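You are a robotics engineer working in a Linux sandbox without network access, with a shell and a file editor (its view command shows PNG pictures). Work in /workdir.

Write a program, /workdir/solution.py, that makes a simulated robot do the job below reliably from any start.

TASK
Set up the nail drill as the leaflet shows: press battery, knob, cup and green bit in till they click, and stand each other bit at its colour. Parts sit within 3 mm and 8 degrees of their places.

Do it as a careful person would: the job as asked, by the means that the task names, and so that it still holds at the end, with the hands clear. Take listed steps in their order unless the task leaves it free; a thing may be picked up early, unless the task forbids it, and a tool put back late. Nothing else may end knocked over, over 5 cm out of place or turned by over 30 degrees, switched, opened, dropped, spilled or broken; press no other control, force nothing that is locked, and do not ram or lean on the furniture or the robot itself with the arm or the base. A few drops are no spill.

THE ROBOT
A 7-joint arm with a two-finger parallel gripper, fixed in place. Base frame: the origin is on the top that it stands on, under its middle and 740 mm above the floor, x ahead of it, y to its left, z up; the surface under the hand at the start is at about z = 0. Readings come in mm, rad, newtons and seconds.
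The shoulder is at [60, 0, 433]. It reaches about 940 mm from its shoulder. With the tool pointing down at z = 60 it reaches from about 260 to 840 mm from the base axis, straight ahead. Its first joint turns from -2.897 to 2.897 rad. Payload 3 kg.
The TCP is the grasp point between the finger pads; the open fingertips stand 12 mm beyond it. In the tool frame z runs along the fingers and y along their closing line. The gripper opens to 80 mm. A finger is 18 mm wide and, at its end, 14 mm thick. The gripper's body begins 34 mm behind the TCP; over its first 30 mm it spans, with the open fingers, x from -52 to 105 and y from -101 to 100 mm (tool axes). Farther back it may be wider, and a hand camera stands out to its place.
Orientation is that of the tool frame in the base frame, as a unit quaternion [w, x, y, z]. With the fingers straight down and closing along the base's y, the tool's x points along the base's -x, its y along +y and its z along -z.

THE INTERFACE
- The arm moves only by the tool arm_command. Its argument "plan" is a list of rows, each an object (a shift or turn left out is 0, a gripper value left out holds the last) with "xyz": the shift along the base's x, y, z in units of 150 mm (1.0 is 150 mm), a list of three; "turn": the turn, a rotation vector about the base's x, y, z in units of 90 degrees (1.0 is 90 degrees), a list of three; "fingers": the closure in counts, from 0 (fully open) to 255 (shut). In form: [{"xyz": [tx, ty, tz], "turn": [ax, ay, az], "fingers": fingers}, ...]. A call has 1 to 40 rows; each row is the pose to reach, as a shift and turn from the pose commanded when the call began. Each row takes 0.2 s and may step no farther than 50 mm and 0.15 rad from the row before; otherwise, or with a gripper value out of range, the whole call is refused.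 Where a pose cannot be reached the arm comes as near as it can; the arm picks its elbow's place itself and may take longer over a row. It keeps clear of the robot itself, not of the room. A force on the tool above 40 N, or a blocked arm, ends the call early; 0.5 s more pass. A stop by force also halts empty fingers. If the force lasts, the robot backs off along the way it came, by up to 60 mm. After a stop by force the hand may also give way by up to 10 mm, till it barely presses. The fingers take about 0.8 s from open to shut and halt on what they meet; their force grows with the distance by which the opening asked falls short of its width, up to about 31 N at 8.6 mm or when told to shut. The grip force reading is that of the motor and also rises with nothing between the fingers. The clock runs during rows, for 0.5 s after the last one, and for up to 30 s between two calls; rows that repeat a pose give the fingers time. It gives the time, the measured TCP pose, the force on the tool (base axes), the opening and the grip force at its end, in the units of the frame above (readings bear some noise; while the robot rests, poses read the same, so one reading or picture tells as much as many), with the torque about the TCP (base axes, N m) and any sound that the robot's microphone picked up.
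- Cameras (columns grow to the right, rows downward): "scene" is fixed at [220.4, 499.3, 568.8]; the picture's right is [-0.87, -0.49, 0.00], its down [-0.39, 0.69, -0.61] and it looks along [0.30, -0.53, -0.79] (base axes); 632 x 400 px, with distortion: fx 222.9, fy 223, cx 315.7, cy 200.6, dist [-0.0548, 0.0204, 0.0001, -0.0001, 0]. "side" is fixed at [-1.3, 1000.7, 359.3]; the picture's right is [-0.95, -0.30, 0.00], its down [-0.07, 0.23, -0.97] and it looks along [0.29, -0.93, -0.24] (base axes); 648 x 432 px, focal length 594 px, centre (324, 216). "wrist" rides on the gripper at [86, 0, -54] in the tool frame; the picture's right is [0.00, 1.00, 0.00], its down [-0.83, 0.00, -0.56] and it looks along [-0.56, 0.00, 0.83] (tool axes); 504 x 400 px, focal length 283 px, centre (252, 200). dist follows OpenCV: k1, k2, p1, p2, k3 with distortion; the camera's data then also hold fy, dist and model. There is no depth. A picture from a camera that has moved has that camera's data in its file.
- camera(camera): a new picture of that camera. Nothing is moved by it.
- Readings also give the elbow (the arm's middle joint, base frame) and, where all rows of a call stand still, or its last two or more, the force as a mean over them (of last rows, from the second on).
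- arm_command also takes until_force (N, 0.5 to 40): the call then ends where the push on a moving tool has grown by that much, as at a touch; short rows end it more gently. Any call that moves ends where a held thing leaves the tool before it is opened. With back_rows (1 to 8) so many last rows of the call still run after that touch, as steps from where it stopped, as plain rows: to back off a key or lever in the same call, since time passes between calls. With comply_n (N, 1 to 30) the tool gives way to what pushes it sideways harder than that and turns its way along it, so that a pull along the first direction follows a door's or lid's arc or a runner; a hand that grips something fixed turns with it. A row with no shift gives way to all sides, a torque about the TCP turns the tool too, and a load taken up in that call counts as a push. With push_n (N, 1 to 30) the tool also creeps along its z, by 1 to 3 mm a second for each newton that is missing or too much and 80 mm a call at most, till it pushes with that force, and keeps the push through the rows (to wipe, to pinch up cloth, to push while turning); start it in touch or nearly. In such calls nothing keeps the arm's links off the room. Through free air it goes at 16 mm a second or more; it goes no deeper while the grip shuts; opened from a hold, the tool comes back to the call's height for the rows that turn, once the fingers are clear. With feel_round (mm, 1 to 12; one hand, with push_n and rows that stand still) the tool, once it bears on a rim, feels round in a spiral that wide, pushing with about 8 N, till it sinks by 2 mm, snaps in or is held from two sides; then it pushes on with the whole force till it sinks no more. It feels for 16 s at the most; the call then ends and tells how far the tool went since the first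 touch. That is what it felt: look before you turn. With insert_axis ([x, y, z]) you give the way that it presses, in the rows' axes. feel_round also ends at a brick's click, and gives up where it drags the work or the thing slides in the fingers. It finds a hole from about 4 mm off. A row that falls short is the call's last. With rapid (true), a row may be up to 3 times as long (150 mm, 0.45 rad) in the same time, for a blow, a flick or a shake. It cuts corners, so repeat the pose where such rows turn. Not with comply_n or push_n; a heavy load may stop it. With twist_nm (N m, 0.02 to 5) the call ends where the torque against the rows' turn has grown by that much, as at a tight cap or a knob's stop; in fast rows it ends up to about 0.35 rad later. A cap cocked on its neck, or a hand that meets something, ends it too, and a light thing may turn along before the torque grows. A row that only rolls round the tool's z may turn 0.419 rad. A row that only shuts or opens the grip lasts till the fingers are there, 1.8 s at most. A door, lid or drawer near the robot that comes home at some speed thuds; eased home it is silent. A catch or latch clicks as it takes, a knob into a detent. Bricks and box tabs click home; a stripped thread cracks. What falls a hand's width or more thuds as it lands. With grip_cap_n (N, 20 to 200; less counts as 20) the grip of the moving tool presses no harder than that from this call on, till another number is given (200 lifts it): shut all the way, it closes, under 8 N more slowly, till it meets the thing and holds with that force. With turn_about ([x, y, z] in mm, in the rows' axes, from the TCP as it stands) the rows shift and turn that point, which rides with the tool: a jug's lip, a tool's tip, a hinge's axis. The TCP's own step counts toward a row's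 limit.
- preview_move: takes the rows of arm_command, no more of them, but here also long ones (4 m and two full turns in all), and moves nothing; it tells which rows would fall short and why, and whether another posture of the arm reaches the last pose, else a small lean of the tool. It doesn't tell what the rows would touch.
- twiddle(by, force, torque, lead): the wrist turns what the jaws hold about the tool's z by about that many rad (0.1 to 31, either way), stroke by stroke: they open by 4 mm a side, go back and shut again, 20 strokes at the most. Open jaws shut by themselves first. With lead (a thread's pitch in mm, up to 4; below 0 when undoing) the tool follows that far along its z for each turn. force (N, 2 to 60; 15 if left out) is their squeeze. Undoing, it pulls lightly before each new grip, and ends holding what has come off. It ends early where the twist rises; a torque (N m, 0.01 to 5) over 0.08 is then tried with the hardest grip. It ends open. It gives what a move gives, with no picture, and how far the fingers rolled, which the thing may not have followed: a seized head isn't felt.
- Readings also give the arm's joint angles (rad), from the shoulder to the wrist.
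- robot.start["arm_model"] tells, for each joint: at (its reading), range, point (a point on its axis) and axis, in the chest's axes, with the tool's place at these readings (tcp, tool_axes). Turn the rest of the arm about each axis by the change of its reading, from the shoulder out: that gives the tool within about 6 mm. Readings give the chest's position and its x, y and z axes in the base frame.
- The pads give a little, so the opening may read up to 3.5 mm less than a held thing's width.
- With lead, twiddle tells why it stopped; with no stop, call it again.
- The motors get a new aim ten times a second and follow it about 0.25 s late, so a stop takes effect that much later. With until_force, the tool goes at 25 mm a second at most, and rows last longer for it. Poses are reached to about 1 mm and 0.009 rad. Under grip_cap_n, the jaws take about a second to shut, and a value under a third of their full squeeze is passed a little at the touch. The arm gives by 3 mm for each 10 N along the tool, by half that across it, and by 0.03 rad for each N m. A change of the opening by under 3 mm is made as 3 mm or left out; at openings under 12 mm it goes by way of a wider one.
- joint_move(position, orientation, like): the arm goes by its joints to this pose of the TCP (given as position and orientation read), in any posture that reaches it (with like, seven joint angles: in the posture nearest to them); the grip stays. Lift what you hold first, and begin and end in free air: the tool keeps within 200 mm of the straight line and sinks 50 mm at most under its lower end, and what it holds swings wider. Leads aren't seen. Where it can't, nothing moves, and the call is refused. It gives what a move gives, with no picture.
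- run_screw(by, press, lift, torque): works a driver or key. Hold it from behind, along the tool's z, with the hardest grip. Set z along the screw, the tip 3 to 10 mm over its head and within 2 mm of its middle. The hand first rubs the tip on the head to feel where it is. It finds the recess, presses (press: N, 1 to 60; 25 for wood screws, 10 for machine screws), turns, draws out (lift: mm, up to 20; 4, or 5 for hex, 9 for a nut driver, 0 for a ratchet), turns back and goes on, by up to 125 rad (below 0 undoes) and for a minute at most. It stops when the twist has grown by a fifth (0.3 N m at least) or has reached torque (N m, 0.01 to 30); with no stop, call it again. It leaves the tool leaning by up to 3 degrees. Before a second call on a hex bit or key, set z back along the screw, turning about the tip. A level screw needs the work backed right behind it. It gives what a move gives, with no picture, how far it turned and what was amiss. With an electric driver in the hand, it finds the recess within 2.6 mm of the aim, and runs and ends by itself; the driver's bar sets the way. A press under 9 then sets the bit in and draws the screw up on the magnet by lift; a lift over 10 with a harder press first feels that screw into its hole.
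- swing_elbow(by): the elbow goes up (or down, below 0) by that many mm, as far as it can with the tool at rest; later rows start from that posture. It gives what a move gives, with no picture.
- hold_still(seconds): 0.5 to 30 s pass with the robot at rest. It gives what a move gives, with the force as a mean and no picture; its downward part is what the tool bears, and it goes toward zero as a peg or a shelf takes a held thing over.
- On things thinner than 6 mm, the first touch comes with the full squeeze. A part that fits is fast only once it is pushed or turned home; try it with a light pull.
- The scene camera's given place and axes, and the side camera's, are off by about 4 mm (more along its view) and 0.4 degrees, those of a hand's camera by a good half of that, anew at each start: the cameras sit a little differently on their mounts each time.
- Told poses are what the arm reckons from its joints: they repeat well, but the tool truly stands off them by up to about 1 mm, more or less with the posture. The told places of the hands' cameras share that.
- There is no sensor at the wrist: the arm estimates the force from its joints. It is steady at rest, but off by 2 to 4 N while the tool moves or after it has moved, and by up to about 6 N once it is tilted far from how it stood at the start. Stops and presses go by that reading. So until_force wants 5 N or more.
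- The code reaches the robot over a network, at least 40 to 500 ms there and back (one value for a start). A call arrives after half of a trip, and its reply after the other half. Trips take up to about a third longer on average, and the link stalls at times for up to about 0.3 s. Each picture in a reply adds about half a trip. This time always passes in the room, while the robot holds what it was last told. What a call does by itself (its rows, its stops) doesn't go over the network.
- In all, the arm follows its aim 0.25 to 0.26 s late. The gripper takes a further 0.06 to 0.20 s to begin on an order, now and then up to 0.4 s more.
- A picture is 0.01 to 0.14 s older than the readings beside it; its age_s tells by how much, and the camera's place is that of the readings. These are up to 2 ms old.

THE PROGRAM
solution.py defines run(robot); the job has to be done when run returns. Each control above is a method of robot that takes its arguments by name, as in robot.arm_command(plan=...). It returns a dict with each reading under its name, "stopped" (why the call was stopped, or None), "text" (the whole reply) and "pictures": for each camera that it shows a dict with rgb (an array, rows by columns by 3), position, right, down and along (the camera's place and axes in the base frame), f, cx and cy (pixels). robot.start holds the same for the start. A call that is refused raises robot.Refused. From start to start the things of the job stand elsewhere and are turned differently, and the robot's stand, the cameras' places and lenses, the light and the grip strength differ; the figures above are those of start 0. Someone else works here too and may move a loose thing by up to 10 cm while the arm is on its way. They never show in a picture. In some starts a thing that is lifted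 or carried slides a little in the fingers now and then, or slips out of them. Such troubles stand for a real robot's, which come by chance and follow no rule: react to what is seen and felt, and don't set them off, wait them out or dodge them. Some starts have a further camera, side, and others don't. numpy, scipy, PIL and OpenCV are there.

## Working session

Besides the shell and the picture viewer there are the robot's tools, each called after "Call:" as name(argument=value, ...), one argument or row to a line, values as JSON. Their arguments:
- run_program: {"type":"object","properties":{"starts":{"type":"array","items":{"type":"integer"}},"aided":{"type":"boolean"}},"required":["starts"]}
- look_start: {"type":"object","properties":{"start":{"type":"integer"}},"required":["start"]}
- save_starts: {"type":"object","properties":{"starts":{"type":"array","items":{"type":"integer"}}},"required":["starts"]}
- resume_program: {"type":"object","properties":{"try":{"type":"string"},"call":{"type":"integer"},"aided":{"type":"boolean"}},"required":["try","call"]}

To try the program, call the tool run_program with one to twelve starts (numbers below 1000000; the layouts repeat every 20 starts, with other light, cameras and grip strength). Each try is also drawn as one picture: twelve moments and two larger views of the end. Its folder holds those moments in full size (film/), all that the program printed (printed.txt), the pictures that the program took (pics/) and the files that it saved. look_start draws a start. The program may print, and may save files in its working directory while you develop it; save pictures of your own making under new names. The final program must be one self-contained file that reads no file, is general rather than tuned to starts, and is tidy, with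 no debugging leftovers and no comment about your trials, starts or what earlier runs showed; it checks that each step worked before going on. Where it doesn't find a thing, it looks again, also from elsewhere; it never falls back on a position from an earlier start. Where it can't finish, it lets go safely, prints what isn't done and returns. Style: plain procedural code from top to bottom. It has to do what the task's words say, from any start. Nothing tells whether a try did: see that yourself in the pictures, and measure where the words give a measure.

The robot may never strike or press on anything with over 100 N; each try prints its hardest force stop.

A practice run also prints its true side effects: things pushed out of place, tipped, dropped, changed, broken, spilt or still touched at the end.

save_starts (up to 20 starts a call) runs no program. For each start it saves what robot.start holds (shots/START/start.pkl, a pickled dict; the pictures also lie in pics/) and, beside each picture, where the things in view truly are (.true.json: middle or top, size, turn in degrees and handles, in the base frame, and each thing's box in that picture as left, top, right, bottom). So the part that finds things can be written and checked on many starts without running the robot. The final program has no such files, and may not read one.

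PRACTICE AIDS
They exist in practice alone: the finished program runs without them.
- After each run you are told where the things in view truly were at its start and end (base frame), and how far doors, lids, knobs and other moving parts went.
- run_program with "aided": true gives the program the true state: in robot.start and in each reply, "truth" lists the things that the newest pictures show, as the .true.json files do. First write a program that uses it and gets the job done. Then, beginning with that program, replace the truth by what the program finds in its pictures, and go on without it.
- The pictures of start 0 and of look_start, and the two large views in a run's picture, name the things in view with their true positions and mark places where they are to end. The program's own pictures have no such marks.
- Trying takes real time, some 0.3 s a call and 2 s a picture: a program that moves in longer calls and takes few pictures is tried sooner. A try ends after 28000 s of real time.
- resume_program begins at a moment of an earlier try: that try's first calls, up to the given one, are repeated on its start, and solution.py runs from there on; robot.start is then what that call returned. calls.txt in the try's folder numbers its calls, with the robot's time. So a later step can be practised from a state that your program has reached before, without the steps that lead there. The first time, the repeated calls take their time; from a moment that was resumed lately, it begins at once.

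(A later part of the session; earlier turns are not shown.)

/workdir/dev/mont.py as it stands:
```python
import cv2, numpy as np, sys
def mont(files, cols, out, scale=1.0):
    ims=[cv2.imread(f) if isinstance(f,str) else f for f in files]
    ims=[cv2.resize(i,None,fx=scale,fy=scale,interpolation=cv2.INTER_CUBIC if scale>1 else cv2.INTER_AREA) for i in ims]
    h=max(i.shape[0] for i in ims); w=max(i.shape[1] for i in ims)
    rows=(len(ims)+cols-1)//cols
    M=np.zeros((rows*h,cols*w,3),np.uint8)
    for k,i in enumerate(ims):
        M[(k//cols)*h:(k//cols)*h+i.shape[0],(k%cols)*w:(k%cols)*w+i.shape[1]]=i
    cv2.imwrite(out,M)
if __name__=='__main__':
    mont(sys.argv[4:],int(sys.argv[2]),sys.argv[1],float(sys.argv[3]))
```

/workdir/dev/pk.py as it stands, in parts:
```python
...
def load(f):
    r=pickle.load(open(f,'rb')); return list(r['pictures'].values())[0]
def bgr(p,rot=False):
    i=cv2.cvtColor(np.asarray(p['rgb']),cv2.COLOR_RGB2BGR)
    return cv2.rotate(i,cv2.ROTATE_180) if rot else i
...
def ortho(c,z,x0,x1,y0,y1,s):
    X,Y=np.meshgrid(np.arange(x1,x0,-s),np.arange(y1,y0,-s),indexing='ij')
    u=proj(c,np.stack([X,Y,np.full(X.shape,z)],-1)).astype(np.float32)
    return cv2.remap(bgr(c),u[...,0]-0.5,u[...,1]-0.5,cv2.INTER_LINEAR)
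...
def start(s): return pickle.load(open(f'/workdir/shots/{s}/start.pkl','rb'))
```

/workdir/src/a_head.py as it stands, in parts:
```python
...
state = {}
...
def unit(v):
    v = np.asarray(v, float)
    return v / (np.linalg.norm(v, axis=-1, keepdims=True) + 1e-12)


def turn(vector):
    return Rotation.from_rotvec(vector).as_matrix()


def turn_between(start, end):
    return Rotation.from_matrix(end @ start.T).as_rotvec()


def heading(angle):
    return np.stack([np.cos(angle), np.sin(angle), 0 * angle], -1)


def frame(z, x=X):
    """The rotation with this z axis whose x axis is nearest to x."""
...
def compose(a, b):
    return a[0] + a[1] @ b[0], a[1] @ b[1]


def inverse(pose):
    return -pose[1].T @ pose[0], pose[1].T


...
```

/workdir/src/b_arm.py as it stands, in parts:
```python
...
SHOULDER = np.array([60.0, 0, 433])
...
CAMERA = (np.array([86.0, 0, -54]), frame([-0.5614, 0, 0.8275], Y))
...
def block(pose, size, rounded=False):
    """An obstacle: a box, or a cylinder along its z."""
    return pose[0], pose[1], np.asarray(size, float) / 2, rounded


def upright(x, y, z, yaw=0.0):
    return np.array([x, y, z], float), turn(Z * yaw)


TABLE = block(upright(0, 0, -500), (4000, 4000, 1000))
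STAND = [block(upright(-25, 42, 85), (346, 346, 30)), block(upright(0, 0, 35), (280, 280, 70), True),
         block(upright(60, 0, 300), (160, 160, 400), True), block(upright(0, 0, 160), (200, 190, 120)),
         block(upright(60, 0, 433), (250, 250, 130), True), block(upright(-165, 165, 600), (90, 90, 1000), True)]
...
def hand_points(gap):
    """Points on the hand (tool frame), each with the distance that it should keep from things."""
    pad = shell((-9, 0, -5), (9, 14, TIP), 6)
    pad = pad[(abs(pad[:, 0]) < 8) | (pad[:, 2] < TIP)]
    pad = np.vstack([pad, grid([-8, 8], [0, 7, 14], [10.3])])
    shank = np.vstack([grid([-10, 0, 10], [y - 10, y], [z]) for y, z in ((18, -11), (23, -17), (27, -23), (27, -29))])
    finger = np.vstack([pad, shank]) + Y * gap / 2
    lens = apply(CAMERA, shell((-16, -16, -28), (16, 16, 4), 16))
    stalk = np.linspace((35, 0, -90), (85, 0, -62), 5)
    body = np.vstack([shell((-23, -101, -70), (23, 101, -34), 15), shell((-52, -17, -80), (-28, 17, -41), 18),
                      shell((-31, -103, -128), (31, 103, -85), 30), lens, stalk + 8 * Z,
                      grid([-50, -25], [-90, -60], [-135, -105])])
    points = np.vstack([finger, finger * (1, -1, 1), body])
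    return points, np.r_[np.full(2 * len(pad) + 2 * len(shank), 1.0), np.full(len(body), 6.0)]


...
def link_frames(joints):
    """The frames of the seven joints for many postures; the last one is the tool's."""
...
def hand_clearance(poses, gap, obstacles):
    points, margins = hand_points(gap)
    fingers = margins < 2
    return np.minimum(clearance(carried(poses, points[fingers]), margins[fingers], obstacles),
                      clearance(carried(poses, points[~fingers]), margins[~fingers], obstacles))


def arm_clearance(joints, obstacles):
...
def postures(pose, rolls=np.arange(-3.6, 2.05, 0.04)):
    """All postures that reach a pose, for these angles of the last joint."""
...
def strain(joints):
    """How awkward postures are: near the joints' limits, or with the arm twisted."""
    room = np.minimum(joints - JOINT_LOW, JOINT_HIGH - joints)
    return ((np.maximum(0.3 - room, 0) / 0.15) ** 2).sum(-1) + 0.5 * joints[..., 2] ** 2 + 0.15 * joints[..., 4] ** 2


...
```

View /workdir/out/b.png

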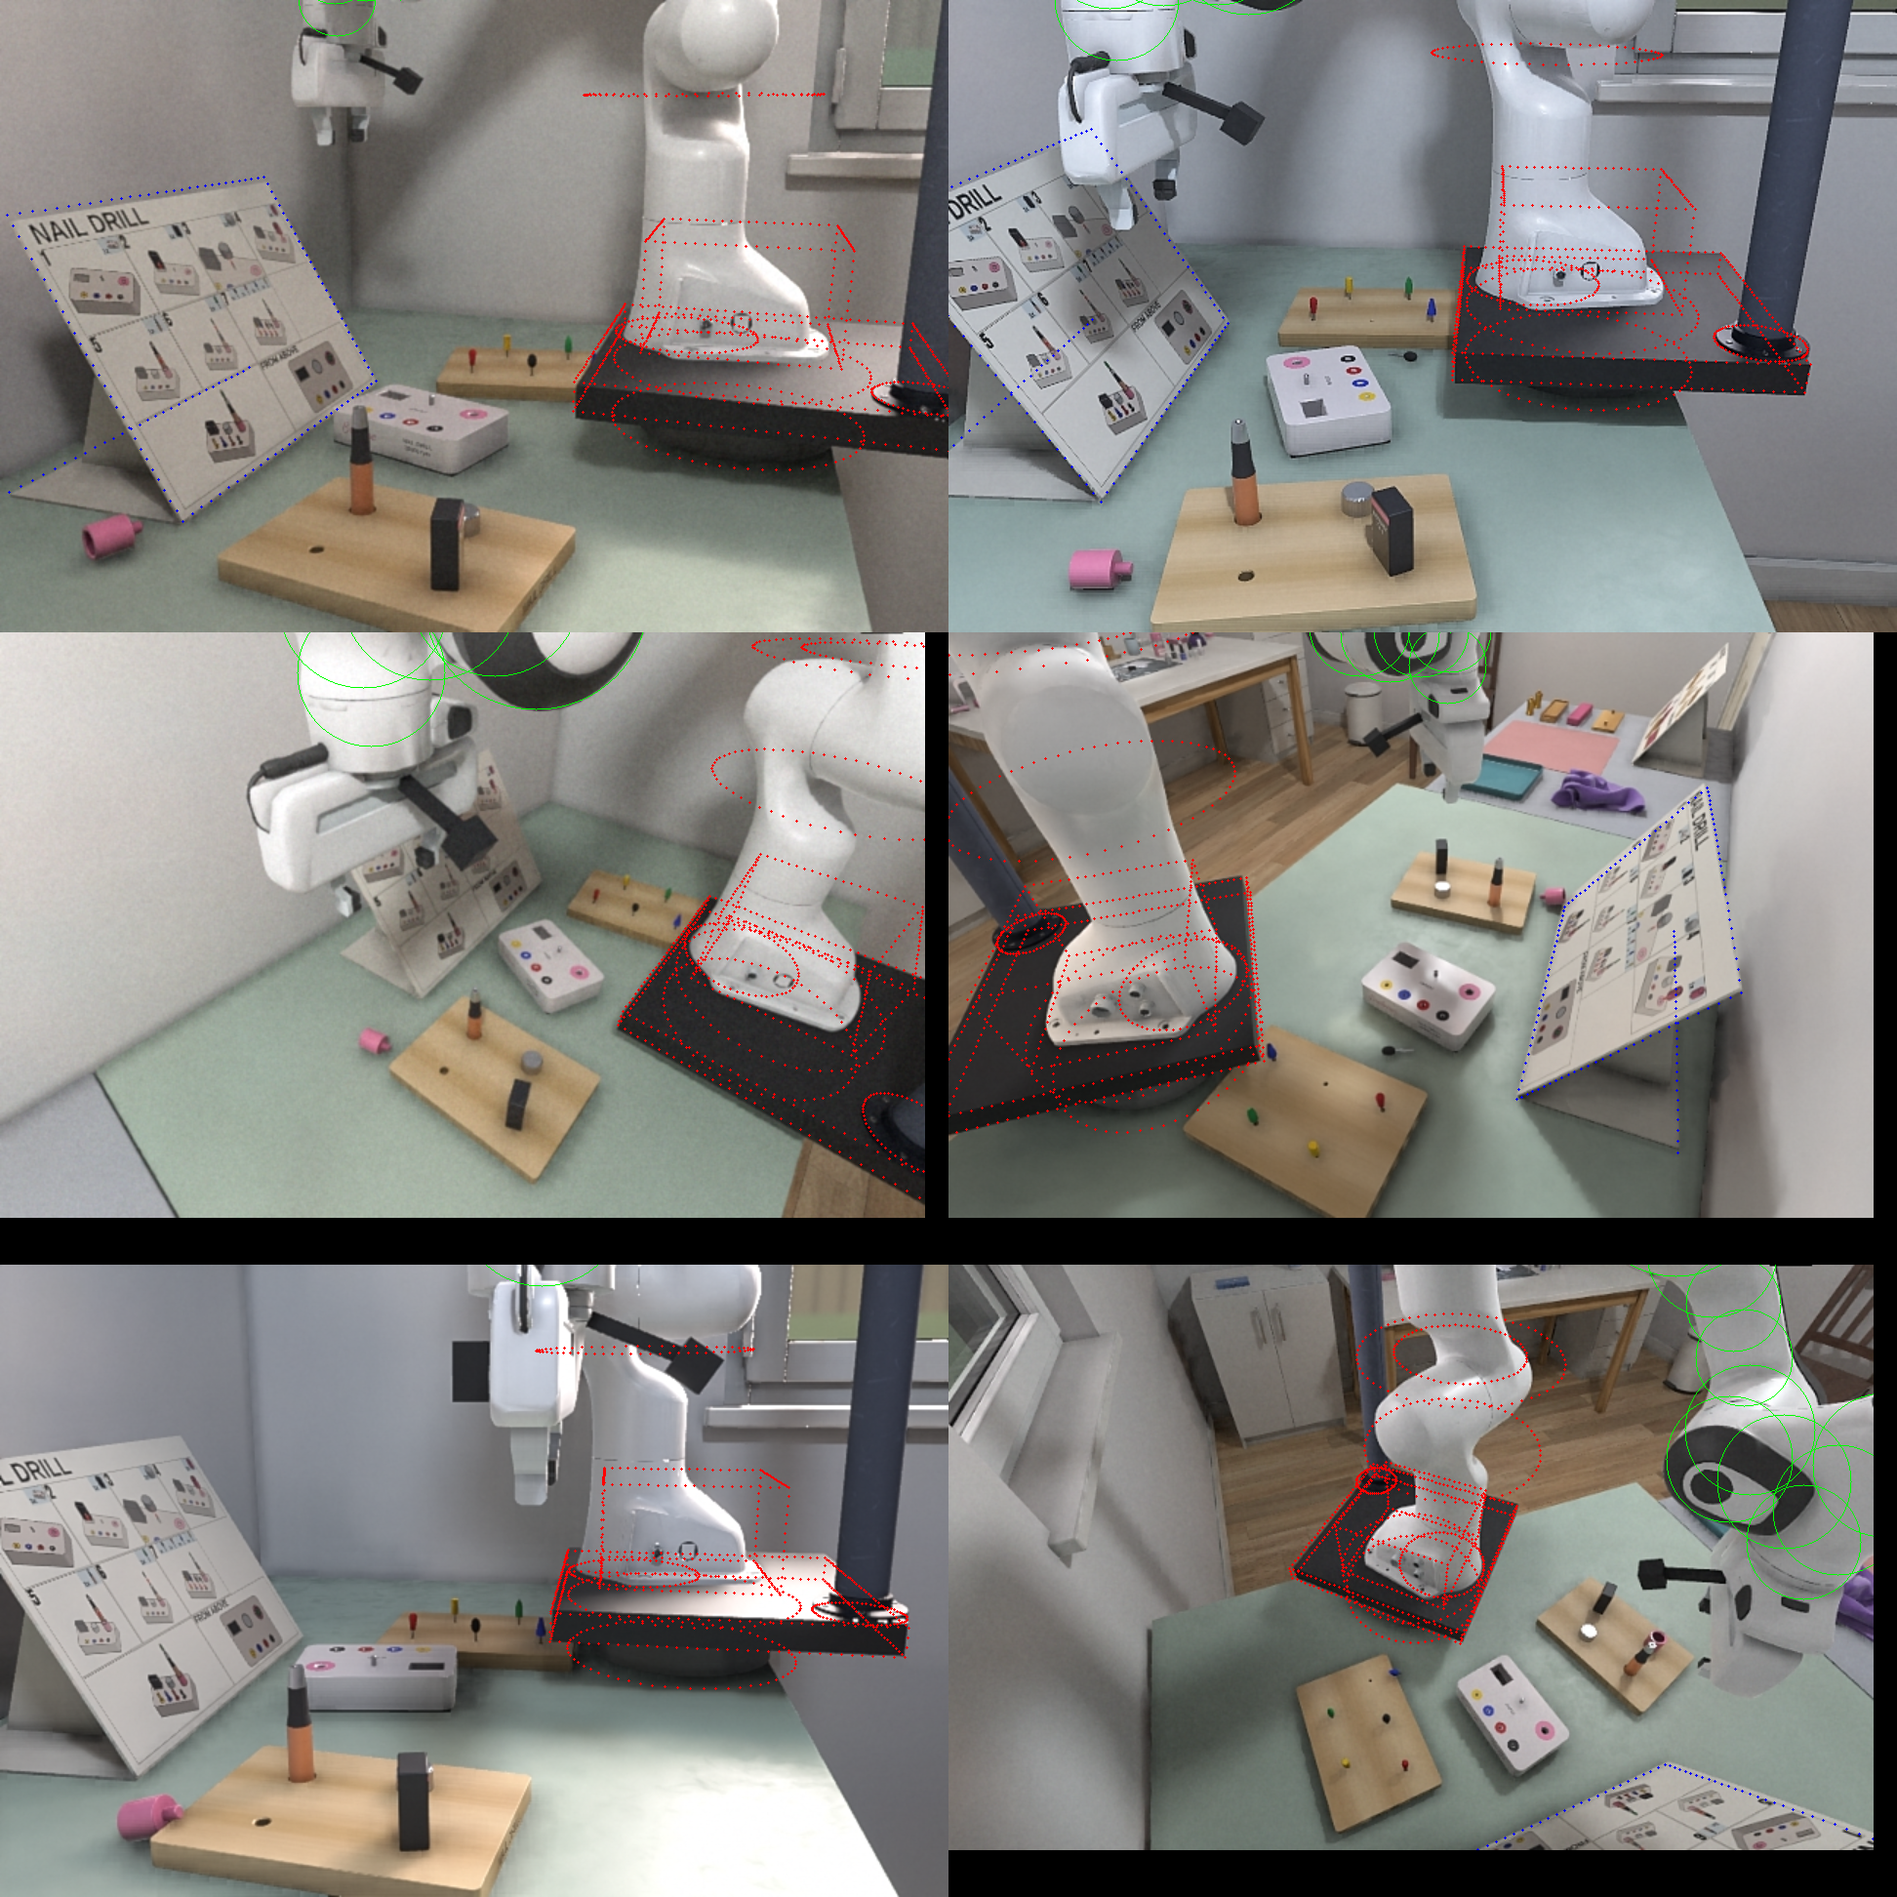

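```bash
cd /workdir; sed -i 's/shell((-23, -101, -70), (23, 101, -34), 15)/shell((-20, -100, -70), (20, 100, -34), 15)/' src/b_arm.py
cat > dev/x_survey.py <<'E'
import pickle,time
def here():
    r=state['reading']; w,x,y,z=r['orientation']
    return np.array(r['position'],float), Rotation.from_quat([x,y,z,w]).as_matrix()
def joints_now(): return np.array(state['reading']['joint angles'],float)
def jm(q):
    p,R=[a[0] for a in link_frames(q[None])[6]]
    x,y,z,w=Rotation.from_matrix(R).as_quat()
    t=state['reading']['time_s']; q0=joints_now()
    try: r=state['robot'].joint_move(position=p.tolist(),orientation=[w,x,y,z],like=q.tolist())
    except state['robot'].Refused as e:
        print('refused',e); return
    state['reading']=r
    print('jm',(q-q0).round(2),'dq',(joints_now()-q).round(3),'dp',(here()[0]-p).round(1),turn_between(R,here()[1]).round(4),round(r['time_s']-t,1),r['stopped'])
def step(d,w=np.zeros(3),n=1,**kw):
    p0,R0=here(); q0=joints_now();t=state['reading']['time_s']
    r=state['robot'].arm_command(plan=[{'xyz':list(np.array(d)*(k+1)/n/150),'turn':list(np.array(w)*(k+1)/n/(np.pi/2))} for k in range(n)],**kw); state['reading']=r
    print('step',np.round(d,2),np.round(w,3),'->',(here()[0]-p0).round(1),turn_between(R0,here()[1]).round(4),'dq',(joints_now()-q0).round(3),r['force'],round(r['time_s']-t,1),r['stopped'])
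def view_pose(eye,along,down):
    return compose((np.array(eye,float),frame(along,np.cross(down,along))),inverse(CAMERA))
def snap(name):
    r=state['robot'].camera(camera='wrist'); r['reading']={k:v for k,v in state['reading'].items() if k!='pictures'}
    pickle.dump(r,open(name+'.pkl','wb'))
def run(robot):
    state['robot']=robot; state['reading']=robot.start
    for k,az in enumerate(np.radians([-60,-15,30,70])):
        u=heading(az); pose=view_pose(SHOULDER*(1,1,0)+u*240+Z*490,unit(-Z+u*0.3),u)
        Q=postures(pose); c=arm_clearance(Q,STAND[-1:]); Q=Q[c>10]
        q=Q[np.argmin(strain(Q))]; print(q.round(2))
        jm(q); snap(f's{k}')
    if robot.start['position'][0]==511.2:
        pose=(np.array([330.,170,250]),frame(-Z,-X)); Q=postures(pose); jm(Q[np.argmin(strain(Q))])
        for d in [(0,0,0),(0.5,0,0),(0.5,0,0),(-0.5,0,0),(0,0.3,0),(0,0.3,0),(0,-1,0),(0,0,-1),(0,0,-10),(0,0,-30),(0,0,30),(0.2,0.2,0),(2,0,0),(0,0,0)]: step(d)
        step((0,0,0),(0.005,0,0));step((0,0,0),(0,0.01,0));step((0,0,0),(0,0,-0.01))
        step((0,0,-30),n=10); step((0,0,-30),n=10,until_force=6); step((0,0,60),n=3)
        for j in (0,len(Q)//4,len(Q)//2):
            Q2=Q[(abs(Q[:,2])<1.2)&(abs(Q[:,0])<1.5)]
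            jm(Q2[j%len(Q2)]); step((0,0,0)); step((0,0,-40),n=3); step((0,0,40),n=3)
        print(robot.preview_move(plan=[{'xyz':[-1,-0.5,-1.2]}]))
        print(robot.preview_move(plan=[{'xyz':[0,0,-0.5]}]))
        print(robot.hold_still(seconds=0.5)['text'])
E
cat src/a_head.py src/b_arm.py dev/x_survey.py > solution.py
```

```text
(no output)
```

Call:
run_program(
  starts=[0],
)

```text
start 0: the program ran to its end; ended at 44 s after 44 calls; force stops 0; side effects: none; picture: runs/005_start0/film.png
truly, at the start (base frame, mm): nail drill dock middle [327.0, 165.0, 26.0], turned 162.0 degrees; drill handpiece middle [303.0, 368.0, 59.0], turned 82.0 degrees; polishing bit middle [310.0, -129.0, 28.0], turned 100.0 degrees; polishing bit middle [178.0, -70.0, 29.0], turned 100.0 degrees; polishing bit middle [334.0, -42.0, 29.0], turned 100.0 degrees; polishing bit middle [257.0, -56.0, 27.0], turned 100.0 degrees; drill battery pack middle [194.0, 454.0, 49.0], turned -78.0 degrees; speed knob middle [209.0, 377.0, 29.0], turned 82.0 degrees; handpiece cup middle [485.0, 463.0, 15.0], turned 63.0 degrees; polishing bit middle [226.0, -143.0, 30.0], turned 100.0 degrees; nail drill leaflet middle [554.0, 199.0, 133.0], turned -90.0 degrees; nail drill parts board middle [263.0, -95.0, 10.0], turned -80.0 degrees
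truly, at the end (base frame, mm): nail drill dock middle [327.0, 165.0, 26.0], turned 162.0 degrees; drill handpiece middle [303.0, 368.0, 59.0], turned 82.0 degrees; polishing bit middle [310.0, -129.0, 28.0], turned 100.0 degrees; polishing bit middle [178.0, -70.0, 29.0], turned 100.0 degrees; polishing bit middle [334.0, -42.0, 29.0], turned 100.0 degrees; polishing bit middle [257.0, -56.0, 27.0], turned 100.0 degrees; drill battery pack middle [194.0, 454.0, 49.0], turned -78.0 degrees; speed knob middle [209.0, 377.0, 29.0], turned 82.0 degrees; handpiece cup middle [485.0, 463.0, 15.0], turned 63.0 degrees; polishing bit middle [226.0, -143.0, 30.0], turned 100.0 degrees; nail drill leaflet middle [554.0, 199.0, 133.0], turned -90.0 degrees; nail drill parts board middle [249.0, 411.0, 10.0], turned -98.0 degrees; nail drill parts board middle [263.0, -95.0, 10.0], turned -80.0 degrees
ep [  0   0 -40] [0. 0. 0.] -> [  0.2   0.2 -40.1] [-0.0028  0.0005  0.0001] dq [-0.005  0.058  0.007  0.065  0.003 -0.12  -0.002] [0.4, -4.1, -0.6] 1.1 None
step [ 0  0 40] [0. 0. 0.] -> [-0.1 -0.1 40.2] [ 0.0029 -0.0008 -0.0012] dq [-0.007 -0.058  0.006 -0.065  0.002  0.118 -0.002] [2.4, -1.3, -3.3] 1.2 None
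jm [-0.42  0.21 -0.27  0.35 -0.19 -0.86  0.69] dq [-0.055 -0.     0.07   0.002  0.05   0.    -0.039] dp [-0.5 -0.   0.4] [0.002 0.002 0.006] 1.9 None
step [0 0 0] [0. 0. 0.] -> [ 0.1  0.  -1.1] [-0.    0.   -0.01] dq [ 0.033  0.002 -0.042  0.    -0.026 -0.004  0.026] [0.2, -1.8, 0.0] 0.8 None
step [  0   0 -40] [0. 0. 0.] -> [  0.5   0.1 -39.3] [0. 0. 0.] dq [ 0.024  0.173 -0.016  0.002  0.04  -0.173 -0.028] [0.6, -0.8, -0.5] 1.2 None
step [ 0  0 40] [0. 0. 0.] -> [-0.7 -0.3 40.4] [-0.    -0.002 -0.   ] dq [-0.035 -0.176  0.028 -0.002 -0.035  0.177  0.024] [-0.6, 0.5, -3.2] 1.1 None
jm [-0.85 -0.09  1.05 -0.03  0.73  0.08 -0.5 ] dq [ 0.007  0.002 -0.008  0.001 -0.002 -0.005  0.002] dp [ 0.4  0.3 -0. ] [ 0.004 -0.002 -0.002] 2.5 None
step [0 0 0] [0. 0. 0.] -> [-0.1  0.  -0.1] [-0.002 -0.     0.002] dq [ 0.     0.     0.     0.    -0.002  0.     0.   ] [0.8, -0.6, -0.2] 0.7 None
step [  0   0 -40] [0. 0. 0.] -> [  0.2  -0.1 -39.5] [-0.     0.002  0.   ] dq [-0.107  0.206  0.094  0.009 -0.089 -0.209  0.063] [-2.1, 0.1, -0.8] 1.2 None
step [ 0  0 40] [0. 0. 0.] -> [-0.9  0.  39.3] [ 0.002 -0.002 -0.   ] dq [ 0.115 -0.202 -0.101 -0.006  0.086  0.206 -0.059] [0.5, 0.0, -2.4] 1.2 None
{'stopped': None, 'text': "would fall short: row 1 (row 1: the arm would meet the robot's body; short by 157.0 mm and 0.0 rad; no clear posture reaches the last pose from here; it does with the tool turned by [-0.524, 0.0, 0.0] rad about the base axes)", 'would fall short': "row 1 (row 1: the arm would meet the robot's body; short by 157.0 mm and 0.0 rad; no clear posture reaches the last pose from here; it does with the tool turned by [-0.524, 0.0, 0.0] rad about the base axes)", 'pictures': {}}
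{'stopped': None, 'text': 'every row is in reach', 'every row is in reach': '', 'pictures': {}}
time_s: 43.8
position: [329.7, 170.2, 249.5]
orientation: [0.001, 0.0, 1.0, 0.001]
force: [0.5, -0.1, -2.4]
mean force: [0.53, 0.02, -2.39]
torque: [0.19, 0.43, 0.15]
finger_gap: 80.1
finger_force: 0.0
joint angles: [-0.094, -0.41, 0.812, 2.95, 0.581, 0.557, 0.168]
elbow: [-7.9, 66.9, 744.9]
chest position: [-0.1, 0.1, 433.1]
chest axes: [[1.0, 0.0, 0.0], [0.0, 1.0, 0.0], [0.0, 0.0, 1.0]]
```

```bash
cd /workdir; cat runs/005_start0/printed.txt
```

```text
[-1.05 -0.54 -0.    2.61 -0.    1.38  0.  ]
jm [-1.32 -0.41  0.37  0.1   0.07  0.62  0.04] dq [ 0.    -0.001  0.     0.003 -0.002 -0.002  0.002] dp [-0.5  0.2 -0.3] [-0.0021  0.0003 -0.0012] 2.9 None
[-0.26 -0.54 -0.    2.61 -0.    1.38  0.  ]
jm [ 0.79  0.   -0.   -0.    0.    0.   -0.  ] dq [ 0.004  0.002 -0.002 -0.001  0.     0.001  0.003] dp [-0.3  0.5 -0.7] [ 0.0005  0.003  -0.0019] 2.2 None
[ 0.52 -0.54 -0.    2.61 -0.    1.38  0.  ]
jm [ 0.78 -0.    0.    0.   -0.   -0.   -0.  ] dq [-0.002  0.002  0.005 -0.001 -0.002 -0.    -0.   ] dp [ 0.2  0.2 -0.2] [-0.0048 -0.0025  0.0011] 2.1 None
[ 1.22 -0.54 -0.    2.61 -0.    1.38  0.  ]
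jm [ 0.7  -0.   -0.01  0.    0.    0.    0.  ] dq [-0.006 -0.     0.009  0.001 -0.002 -0.    -0.   ] dp [-0.3 -0.2 -0.3] [-0.0023 -0.0069  0.002 ] 2.0 None
refused it found no way there; nothing moved
step [0 0 0] [0. 0. 0.] -> [ 0.3 -0.2  0. ] [ 0.002   0.0035 -0.0034] dq [-0.001  0.     0.     0.     0.002  0.     0.   ] [1.7, -1.6, -2.9] 0.9 None
step [0.5 0.  0. ] [0. 0. 0.] -> [0. 0. 0.] [0. 0. 0.] dq [0. 0. 0. 0. 0. 0. 0.] [1.8, -1.7, -2.9] 0.8 None
step [0.5 0.  0. ] [0. 0. 0.] -> [ 1.   0.8 -0.2] [-0.0028  0.0005  0.0001] dq [-0.002  0.002 -0.002 -0.002  0.     0.    -0.002] [1.5, -2.0, -3.0] 0.8 None
step [-0.5  0.   0. ] [0. 0. 0.] -> [0.  0.  0.1] [ 0.0028 -0.0005 -0.0001] dq [0. 0. 0. 0. 0. 0. 0.] [1.5, -1.9, -3.0] 0.7 None
step [0.  0.3 0. ] [0. 0. 0.] -> [0. 0. 0.] [0. 0. 0.] dq [0. 0. 0. 0. 0. 0. 0.] [1.6, -2.0, -3.1] 0.8 None
step [0.  0.3 0. ] [0. 0. 0.] -> [ 0.   0.  -0.1] [0. 0. 0.] dq [0. 0. 0. 0. 0. 0. 0.] [1.5, -1.8, -2.9] 0.8 None
step [ 0 -1  0] [0. 0. 0.] -> [-1.1 -0.3  0.4] [0. 0. 0.] dq [ 0.002 -0.002  0.002  0.002  0.     0.     0.002] [1.6, -1.5, -2.6] 0.7 None
step [ 0  0 -1] [0. 0. 0.] -> [ 0.3 -0.3 -1.4] [-0.0011  0.0016 -0.0002] dq [ 0.     0.002  0.     0.002  0.    -0.004  0.   ] [1.5, -2.2, -2.7] 0.8 None
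step [  0   0 -10] [0. 0. 0.] -> [  0.   -0.5 -10. ] [0. 0. 0.] dq [-0.004  0.009  0.     0.019  0.    -0.028 -0.002] [0.5, -2.7, -0.9] 0.7 None
step [  0   0 -30] [0. 0. 0.] -> [  0.1   0.4 -29. ] [-0.0014 -0.001   0.0019] dq [-0.003  0.04   0.005  0.047  0.002 -0.087 -0.001] [-1.5, -3.9, -1.3] 0.8 None
step [ 0  0 30] [0. 0. 0.] -> [-0.2 -0.4 30. ] [ 0.0039 -0.0021  0.0001] dq [-0.005 -0.044  0.005 -0.047  0.003  0.087 -0.002] [0.4, -3.6, -1.5] 0.8 None
step [0.2 0.2 0. ] [0. 0. 0.] -> [ 1.   0.4 -0.5] [-0.0041  0.0019 -0.0017] dq [ 0.     0.006 -0.002 -0.004 -0.002  0.    -0.002] [0.1, -4.0, -1.1] 0.8 None
step [2 0 0] [0. 0. 0.] -> [ 1.3 -0.2  0.1] [ 0.003  -0.0003  0.0015] dq [-0.002  0.    -0.001  0.    -0.001  0.    -0.003] [-0.1, -3.9, -0.9] 0.7 None
step [0 0 0] [0. 0. 0.] -> [-0.1  0.  -0.1] [-0.003   0.0003 -0.0015] dq [0.    0.    0.    0.    0.    0.    0.001] [-0.1, -3.9, -0.9] 0.8 None
step [0 0 0] [0.005 0.    0.   ] -> [ 0.  -0.1  0. ] [0.0097 0.0044 0.0022] dq [ 0.    -0.004 -0.004  0.004  0.003 -0.005 -0.005] [0.0, -3.6, -0.5] 0.9 None
step [0 0 0] [0.   0.01 0.  ] -> [ 0.1  0.  -0.1] [-0.0047  0.0067  0.0005] dq [ 0.     0.005 -0.003 -0.004  0.004  0.005 -0.005] [0.5, -3.8, 0.1] 0.8 None
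step [0 0 0] [ 0.    0.   -0.01] -> [0.  0.1 0. ] [ 0.0011 -0.0003 -0.0101] dq [-0.002  0.     0.001  0.     0.003  0.     0.007] [-0.1, -3.4, 0.2] 0.7 None
step [  0   0 -30] [0. 0. 0.] -> [  0.2   0.4 -30.1] [0. 0. 0.] dq [-0.005  0.042  0.006  0.051  0.002 -0.091 -0.002] [1.7, -2.3, -0.2] 2.6 None
step [  0   0 -30] [0. 0. 0.] -> [ -0.2  -0.1 -30. ] [0. 0. 0.] dq [-0.004  0.051  0.005  0.044  0.002 -0.094 -0.002] [1.5, -1.1, -0.2] 2.6 None
step [ 0  0 60] [0. 0. 0.] -> [ 0.  -0.3 60.1] [ 0.0011 -0.0016  0.0002] dq [ 0.014 -0.094 -0.018 -0.093 -0.007  0.183  0.006] [1.7, -3.4, -1.6] 1.1 None
refused it found no way there; nothing moved
step [0 0 0] [0. 0. 0.] -> [ 0.   0.1 -0.1] [-0.0013  0.0019  0.001 ] dq [ 0.     0.001  0.    -0.002  0.     0.002  0.   ] [1.6, -3.5, -1.7] 0.9 None
step [  0   0 -40] [0. 0. 0.] -> [  0.2   0.2 -40.1] [-0.0028  0.0005  0.0001] dq [-0.005  0.058  0.007  0.065  0.003 -0.12  -0.002] [0.4, -4.1, -0.6] 1.1 None
step [ 0  0 40] [0. 0. 0.] -> [-0.1 -0.1 40.2] [ 0.0029 -0.0008 -0.0012] dq [-0.007 -0.058  0.006 -0.065  0.002  0.118 -0.002] [2.4, -1.3, -3.3] 1.2 None
jm [-0.42  0.21 -0.27  0.35 -0.19 -0.86  0.69] dq [-0.055 -0.     0.07   0.002  0.05   0.    -0.039] dp [-0.5 -0.   0.4] [0.002 0.002 0.006] 1.9 None
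step [0 0 0] [0. 0. 0.] -> [ 0.1  0.  -1.1] [-0.    0.   -0.01] dq [ 0.033  0.002 -0.042  0.    -0.026 -0.004  0.026] [0.2, -1.8, 0.0] 0.8 None
step [  0   0 -40] [0. 0. 0.] -> [  0.5   0.1 -39.3] [0. 0. 0.] dq [ 0.024  0.173 -0.016  0.002  0.04  -0.173 -0.028] [0.6, -0.8, -0.5] 1.2 None
step [ 0  0 40] [0. 0. 0.] -> [-0.7 -0.3 40.4] [-0.    -0.002 -0.   ] dq [-0.035 -0.176  0.028 -0.002 -0.035  0.177  0.024] [-0.6, 0.5, -3.2] 1.1 None
jm [-0.85 -0.09  1.05 -0.03  0.73  0.08 -0.5 ] dq [ 0.007  0.002 -0.008  0.001 -0.002 -0.005  0.002] dp [ 0.4  0.3 -0. ] [ 0.004 -0.002 -0.002] 2.5 None
step [0 0 0] [0. 0. 0.] -> [-0.1  0.  -0.1] [-0.002 -0.     0.002] dq [ 0.     0.     0.     0.    -0.002  0.     0.   ] [0.8, -0.6, -0.2] 0.7 None
step [  0   0 -40] [0. 0. 0.] -> [  0.2  -0.1 -39.5] [-0.     0.002  0.   ] dq [-0.107  0.206  0.094  0.009 -0.089 -0.209  0.063] [-2.1, 0.1, -0.8] 1.2 None
step [ 0  0 40] [0. 0. 0.] -> [-0.9  0.  39.3] [ 0.002 -0.002 -0.   ] dq [ 0.115 -0.202 -0.101 -0.006  0.086  0.206 -0.059] [0.5, 0.0, -2.4] 1.2 None
{'stopped': None, 'text': "would fall short: row 1 (row 1: the arm would meet the robot's body; short by 157.0 mm and 0.0 rad; no clear posture reaches the last pose from here; it does with the tool turned by [-0.524, 0.0, 0.0] rad about the base axes)", 'would fall short': "row 1 (row 1: the arm would meet the robot's body; short by 157.0 mm and 0.0 rad; no clear posture reaches the last pose from here; it does with the tool turned by [-0.524, 0.0, 0.0] rad about the base axes)", 'pictures': {}}
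{'stopped': None, 'text': 'every row is in reach', 'every row is in reach': '', 'pictures': {}}
time_s: 43.8
position: [329.7, 170.2, 249.5]
orientation: [0.001, 0.0, 1.0, 0.001]
force: [0.5, -0.1, -2.4]
mean force: [0.53, 0.02, -2.39]
torque: [0.19, 0.43, 0.15]
finger_gap: 80.1
finger_force: 0.0
joint angles: [-0.094, -0.41, 0.812, 2.95, 0.581, 0.557, 0.168]
elbow: [-7.9, 66.9, 744.9]
chest position: [-0.1, 0.1, 433.1]
chest axes: [[1.0, 0.0, 0.0], [0.0, 1.0, 0.0], [0.0, 0.0, 1.0]]
```

```bash
cd /workdir; python3 - <<'E'
import sys; sys.path.insert(0,'dev')
from pk import *
exec(open('/workdir/src/a_head.py').read()+open('/workdir/src/b_arm.py').read())
P='runs/005_start0/'
V=[load(P+f's{k}.pkl') for k in range(4)]
mont([bgr(v,True) for v in V[::-1]]+[ortho(v,0,-300,900,-700,800,3) for v in V[::-1]],4,'out/a.png')
for k in range(4):
    r=pickle.load(open(P+f's{k}.pkl','rb')); c=r['pictures']['wrist']; rd=r['reading']
    w,x,y,z=rd['orientation']; T=(np.array(rd['position']),Rotation.from_quat([x,y,z,w]).as_matrix())
    C=(c['position'],np.array([c['right'],c['down'],c['along']]).T)
    m=compose(inverse(T),C); print(m[0].round(2),turn_between(CAMERA[1],m[1]).round(4),c['age_s'])
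    f=link_frames(np.array([rd['joint angles']]))[6]; m=compose(inverse((f[0][0],f[1][0])),C); print('   ',m[0].round(2),turn_between(CAMERA[1],m[1]).round(4))
for s in range(20):
    d=start(s); c=d['pictures']['wrist']; C=(c['position'],np.array([c['right'],c['down'],c['along']]).T)
    am=d['arm_model']; T=(np.array(d['position']),np.array(am['tool_axes']).T)
    m=compose(inverse(T),C); print(s,m[0].round(2),turn_between(CAMERA[1],m[1]).round(4))
E
```

```text
[ 85.28   0.37 -54.44] [ 0.0009 -0.0016 -0.0002] 0.045
    [ 85.41   0.26 -54.96] [-0.0002 -0.0031 -0.0001]
[ 8.511e+01  3.000e-02 -5.437e+01] [ 0.002   0.0006 -0.0014] 0.044
    [ 85.38  -0.17 -53.98] [ 0.0021  0.0019 -0.0002]
[ 85.21  -0.35 -54.22] [-0.0015  0.0006 -0.0015] 0.033
    [ 85.26  -0.45 -54.27] [-0.0012  0.      0.0013]
[ 85.19  -0.56 -54.36] [-0.0033 -0.0004 -0.001 ] 0.026
    [ 85.24  -0.35 -54.48] [-0.0027 -0.0014  0.0002]
0 [ 8.55e+01 -8.00e-02 -5.41e+01] [ 0.0002  0.     -0.0011]
1 [ 85.88  -0.28 -54.13] [ 0.0014 -0.0003  0.0004]
2 [ 85.99   0.38 -54.22] [ 0.0003 -0.0014 -0.0009]
3 [ 85.99  -0.47 -54.12] [0.0002 0.0007 0.0002]
4 [ 85.86   0.48 -53.91] [-0.0003 -0.0012  0.    ]
5 [ 85.4   -0.47 -53.81] [-0.     -0.0025 -0.0014]
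6 [ 85.62  -0.24 -54.57] [ 0.0009 -0.002  -0.0004]
7 [ 8.531e+01  1.000e-02 -5.408e+01] [-0.0001 -0.0006  0.0005]
8 [ 85.3   -0.32 -54.1 ] [-0.0015 -0.0013 -0.0001]
9 [ 85.84   0.21 -54.13] [ 0.0008 -0.0015  0.0001]
10 [ 85.59  -0.45 -53.92] [ 0.0005 -0.0018  0.0007]
11 [ 85.71  -0.33 -53.98] [-0.0006 -0.0027  0.0008]
12 [ 85.77  -0.43 -53.94] [0.0021 0.0004 0.001 ]
13 [ 8.606e+01 -8.000e-02 -5.427e+01] [-0.0005  0.0014 -0.0013]
14 [ 85.6    0.32 -54.1 ] [ 0.0003 -0.0014  0.0005]
15 [ 85.38  -0.58 -53.93] [-0.0001 -0.0005 -0.0011]
16 [ 8.515e+01 -7.000e-02 -5.381e+01] [-0.0006 -0.0005 -0.0005]
17 [ 86.     0.26 -54.3 ] [-0.0006  0.0004 -0.0009]
18 [ 85.32  -0.35 -54.37] [-0.0001 -0.0024 -0.0003]
19 [ 85.24  -0.19 -54.04] [ 0.0007 -0.0011  0.001 ]
```

View /workdir/out/a.png

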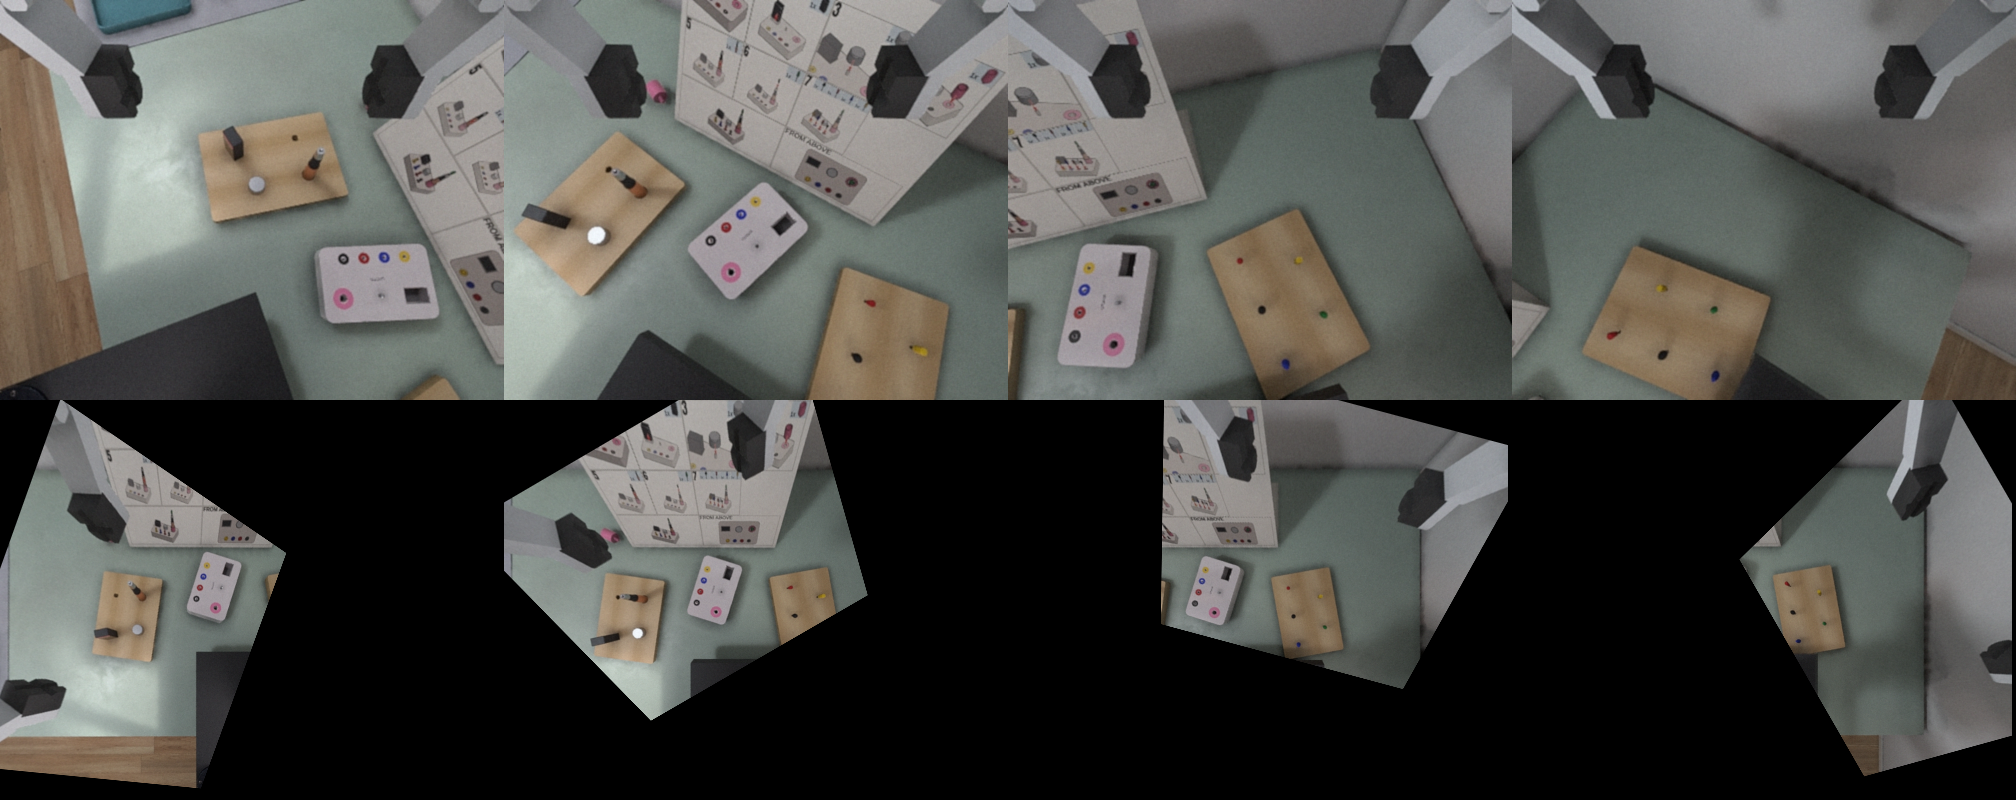

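```bash
cd /workdir; cat > dev/x_common.py <<'E'
import pickle,time
def here():
    r=state['reading']; w,x,y,z=r['orientation']
    return np.array(r['position'],float), Rotation.from_quat([x,y,z,w]).as_matrix()
def joints_now(): return np.array(state['reading']['joint angles'],float)
def fk(q): return tuple(a[0] for a in link_frames(q[None])[6])
def jm(q):
    p,R=fk(q)
    x,y,z,w=Rotation.from_matrix(R).as_quat()
    t=state['reading']['time_s']; q0=joints_now()
    try: r=state['robot'].joint_move(position=p.tolist(),orientation=[w,x,y,z],like=q.tolist())
    except state['robot'].Refused as e:
        print('REFUSED',q0.round(2),q.round(2),p.round(0),e); return False
    state['reading']=r
    print('jm',q.round(2),'dq',abs(joints_now()-q).max().round(3),'dp',(here()[0]-p).round(1),round(r['time_s']-t,1),r['stopped']); return True
def view_pose(eye,along,down):
    return compose((np.array(eye,float),frame(along,np.cross(down,along))),inverse(CAMERA))
def snap(name):
    r=state['robot'].camera(camera='wrist'); r['reading']={k:v for k,v in state['reading'].items() if k!='pictures'}
    pickle.dump(r,open(name+'.pkl','wb'))
def truth_obstacles(T):
    O=[TABLE]
    for t in T:
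        c=np.array(t['centre'],float); R=turn(Z*np.radians(t['yaw']))
        if 'leaflet' in t['name']:
            L=(c*(1,1,0),R); O.append(block(compose(L,(np.array([0,-96.5,0])+turn(-X*np.pi/6)@[0,100,152],turn(-X*np.pi/6))),(430,210,315)))
            O.append(block(compose(L,upright(0,600,0)),(3000,1000,3000)))
        elif t['tilt']<10: O.append(block((c,R),t['size']))
        else: O.append(block((c,R),(50,50,40)))
    return O
def free(Q,O,gap=80):
    return np.minimum(hand_clearance(link_frames(Q)[6],gap,O+STAND),arm_clearance(Q,O+STAND[:1]+STAND[-1:]))
E
cat > dev/x_test.py <<'E'
def run(robot):
    state['robot']=robot; state['reading']=robot.start
    T=robot.start['truth']; O=truth_obstacles(T); O.append(block(upright(0,-900,0),(3000,1000,3000)))
    dock=[np.array(t['centre'],float) for t in T if 'dock' in t['name']][0]; dock[2]=40
    rng=np.random.default_rng(0); n=0; tries=0
    while n<26 and tries<70:
        az=rng.uniform(-np.pi,np.pi); lean=np.radians(rng.uniform(0,50)); a=-Z*np.cos(lean)+heading(np.array(az))*np.sin(lean)
        pose=view_pose(dock-a*rng.uniform(150,230),a,heading(np.array(rng.uniform(-np.pi,np.pi))))
        if pose[1][2,2]>-0.6: continue
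        Q=postures(pose)
        if not len(Q): continue
        q=Q[np.argmin(strain(Q)+0.1*((Q-joints_now())**2).sum(1))]
        if free(np.linspace(joints_now(),q,30),O).min()<8: continue
        tries+=1
        if jm(q): snap(f'd{n:02d}'); n+=1
    for k in range(6):
        state['reading']=robot.arm_command(plan=[{'xyz':[0.002,0.003,0.012]}]); snap(f'e{k}')
E
cat src/a_head.py src/b_arm.py dev/x_common.py dev/x_test.py > solution.py
```

```text
(no output)
```

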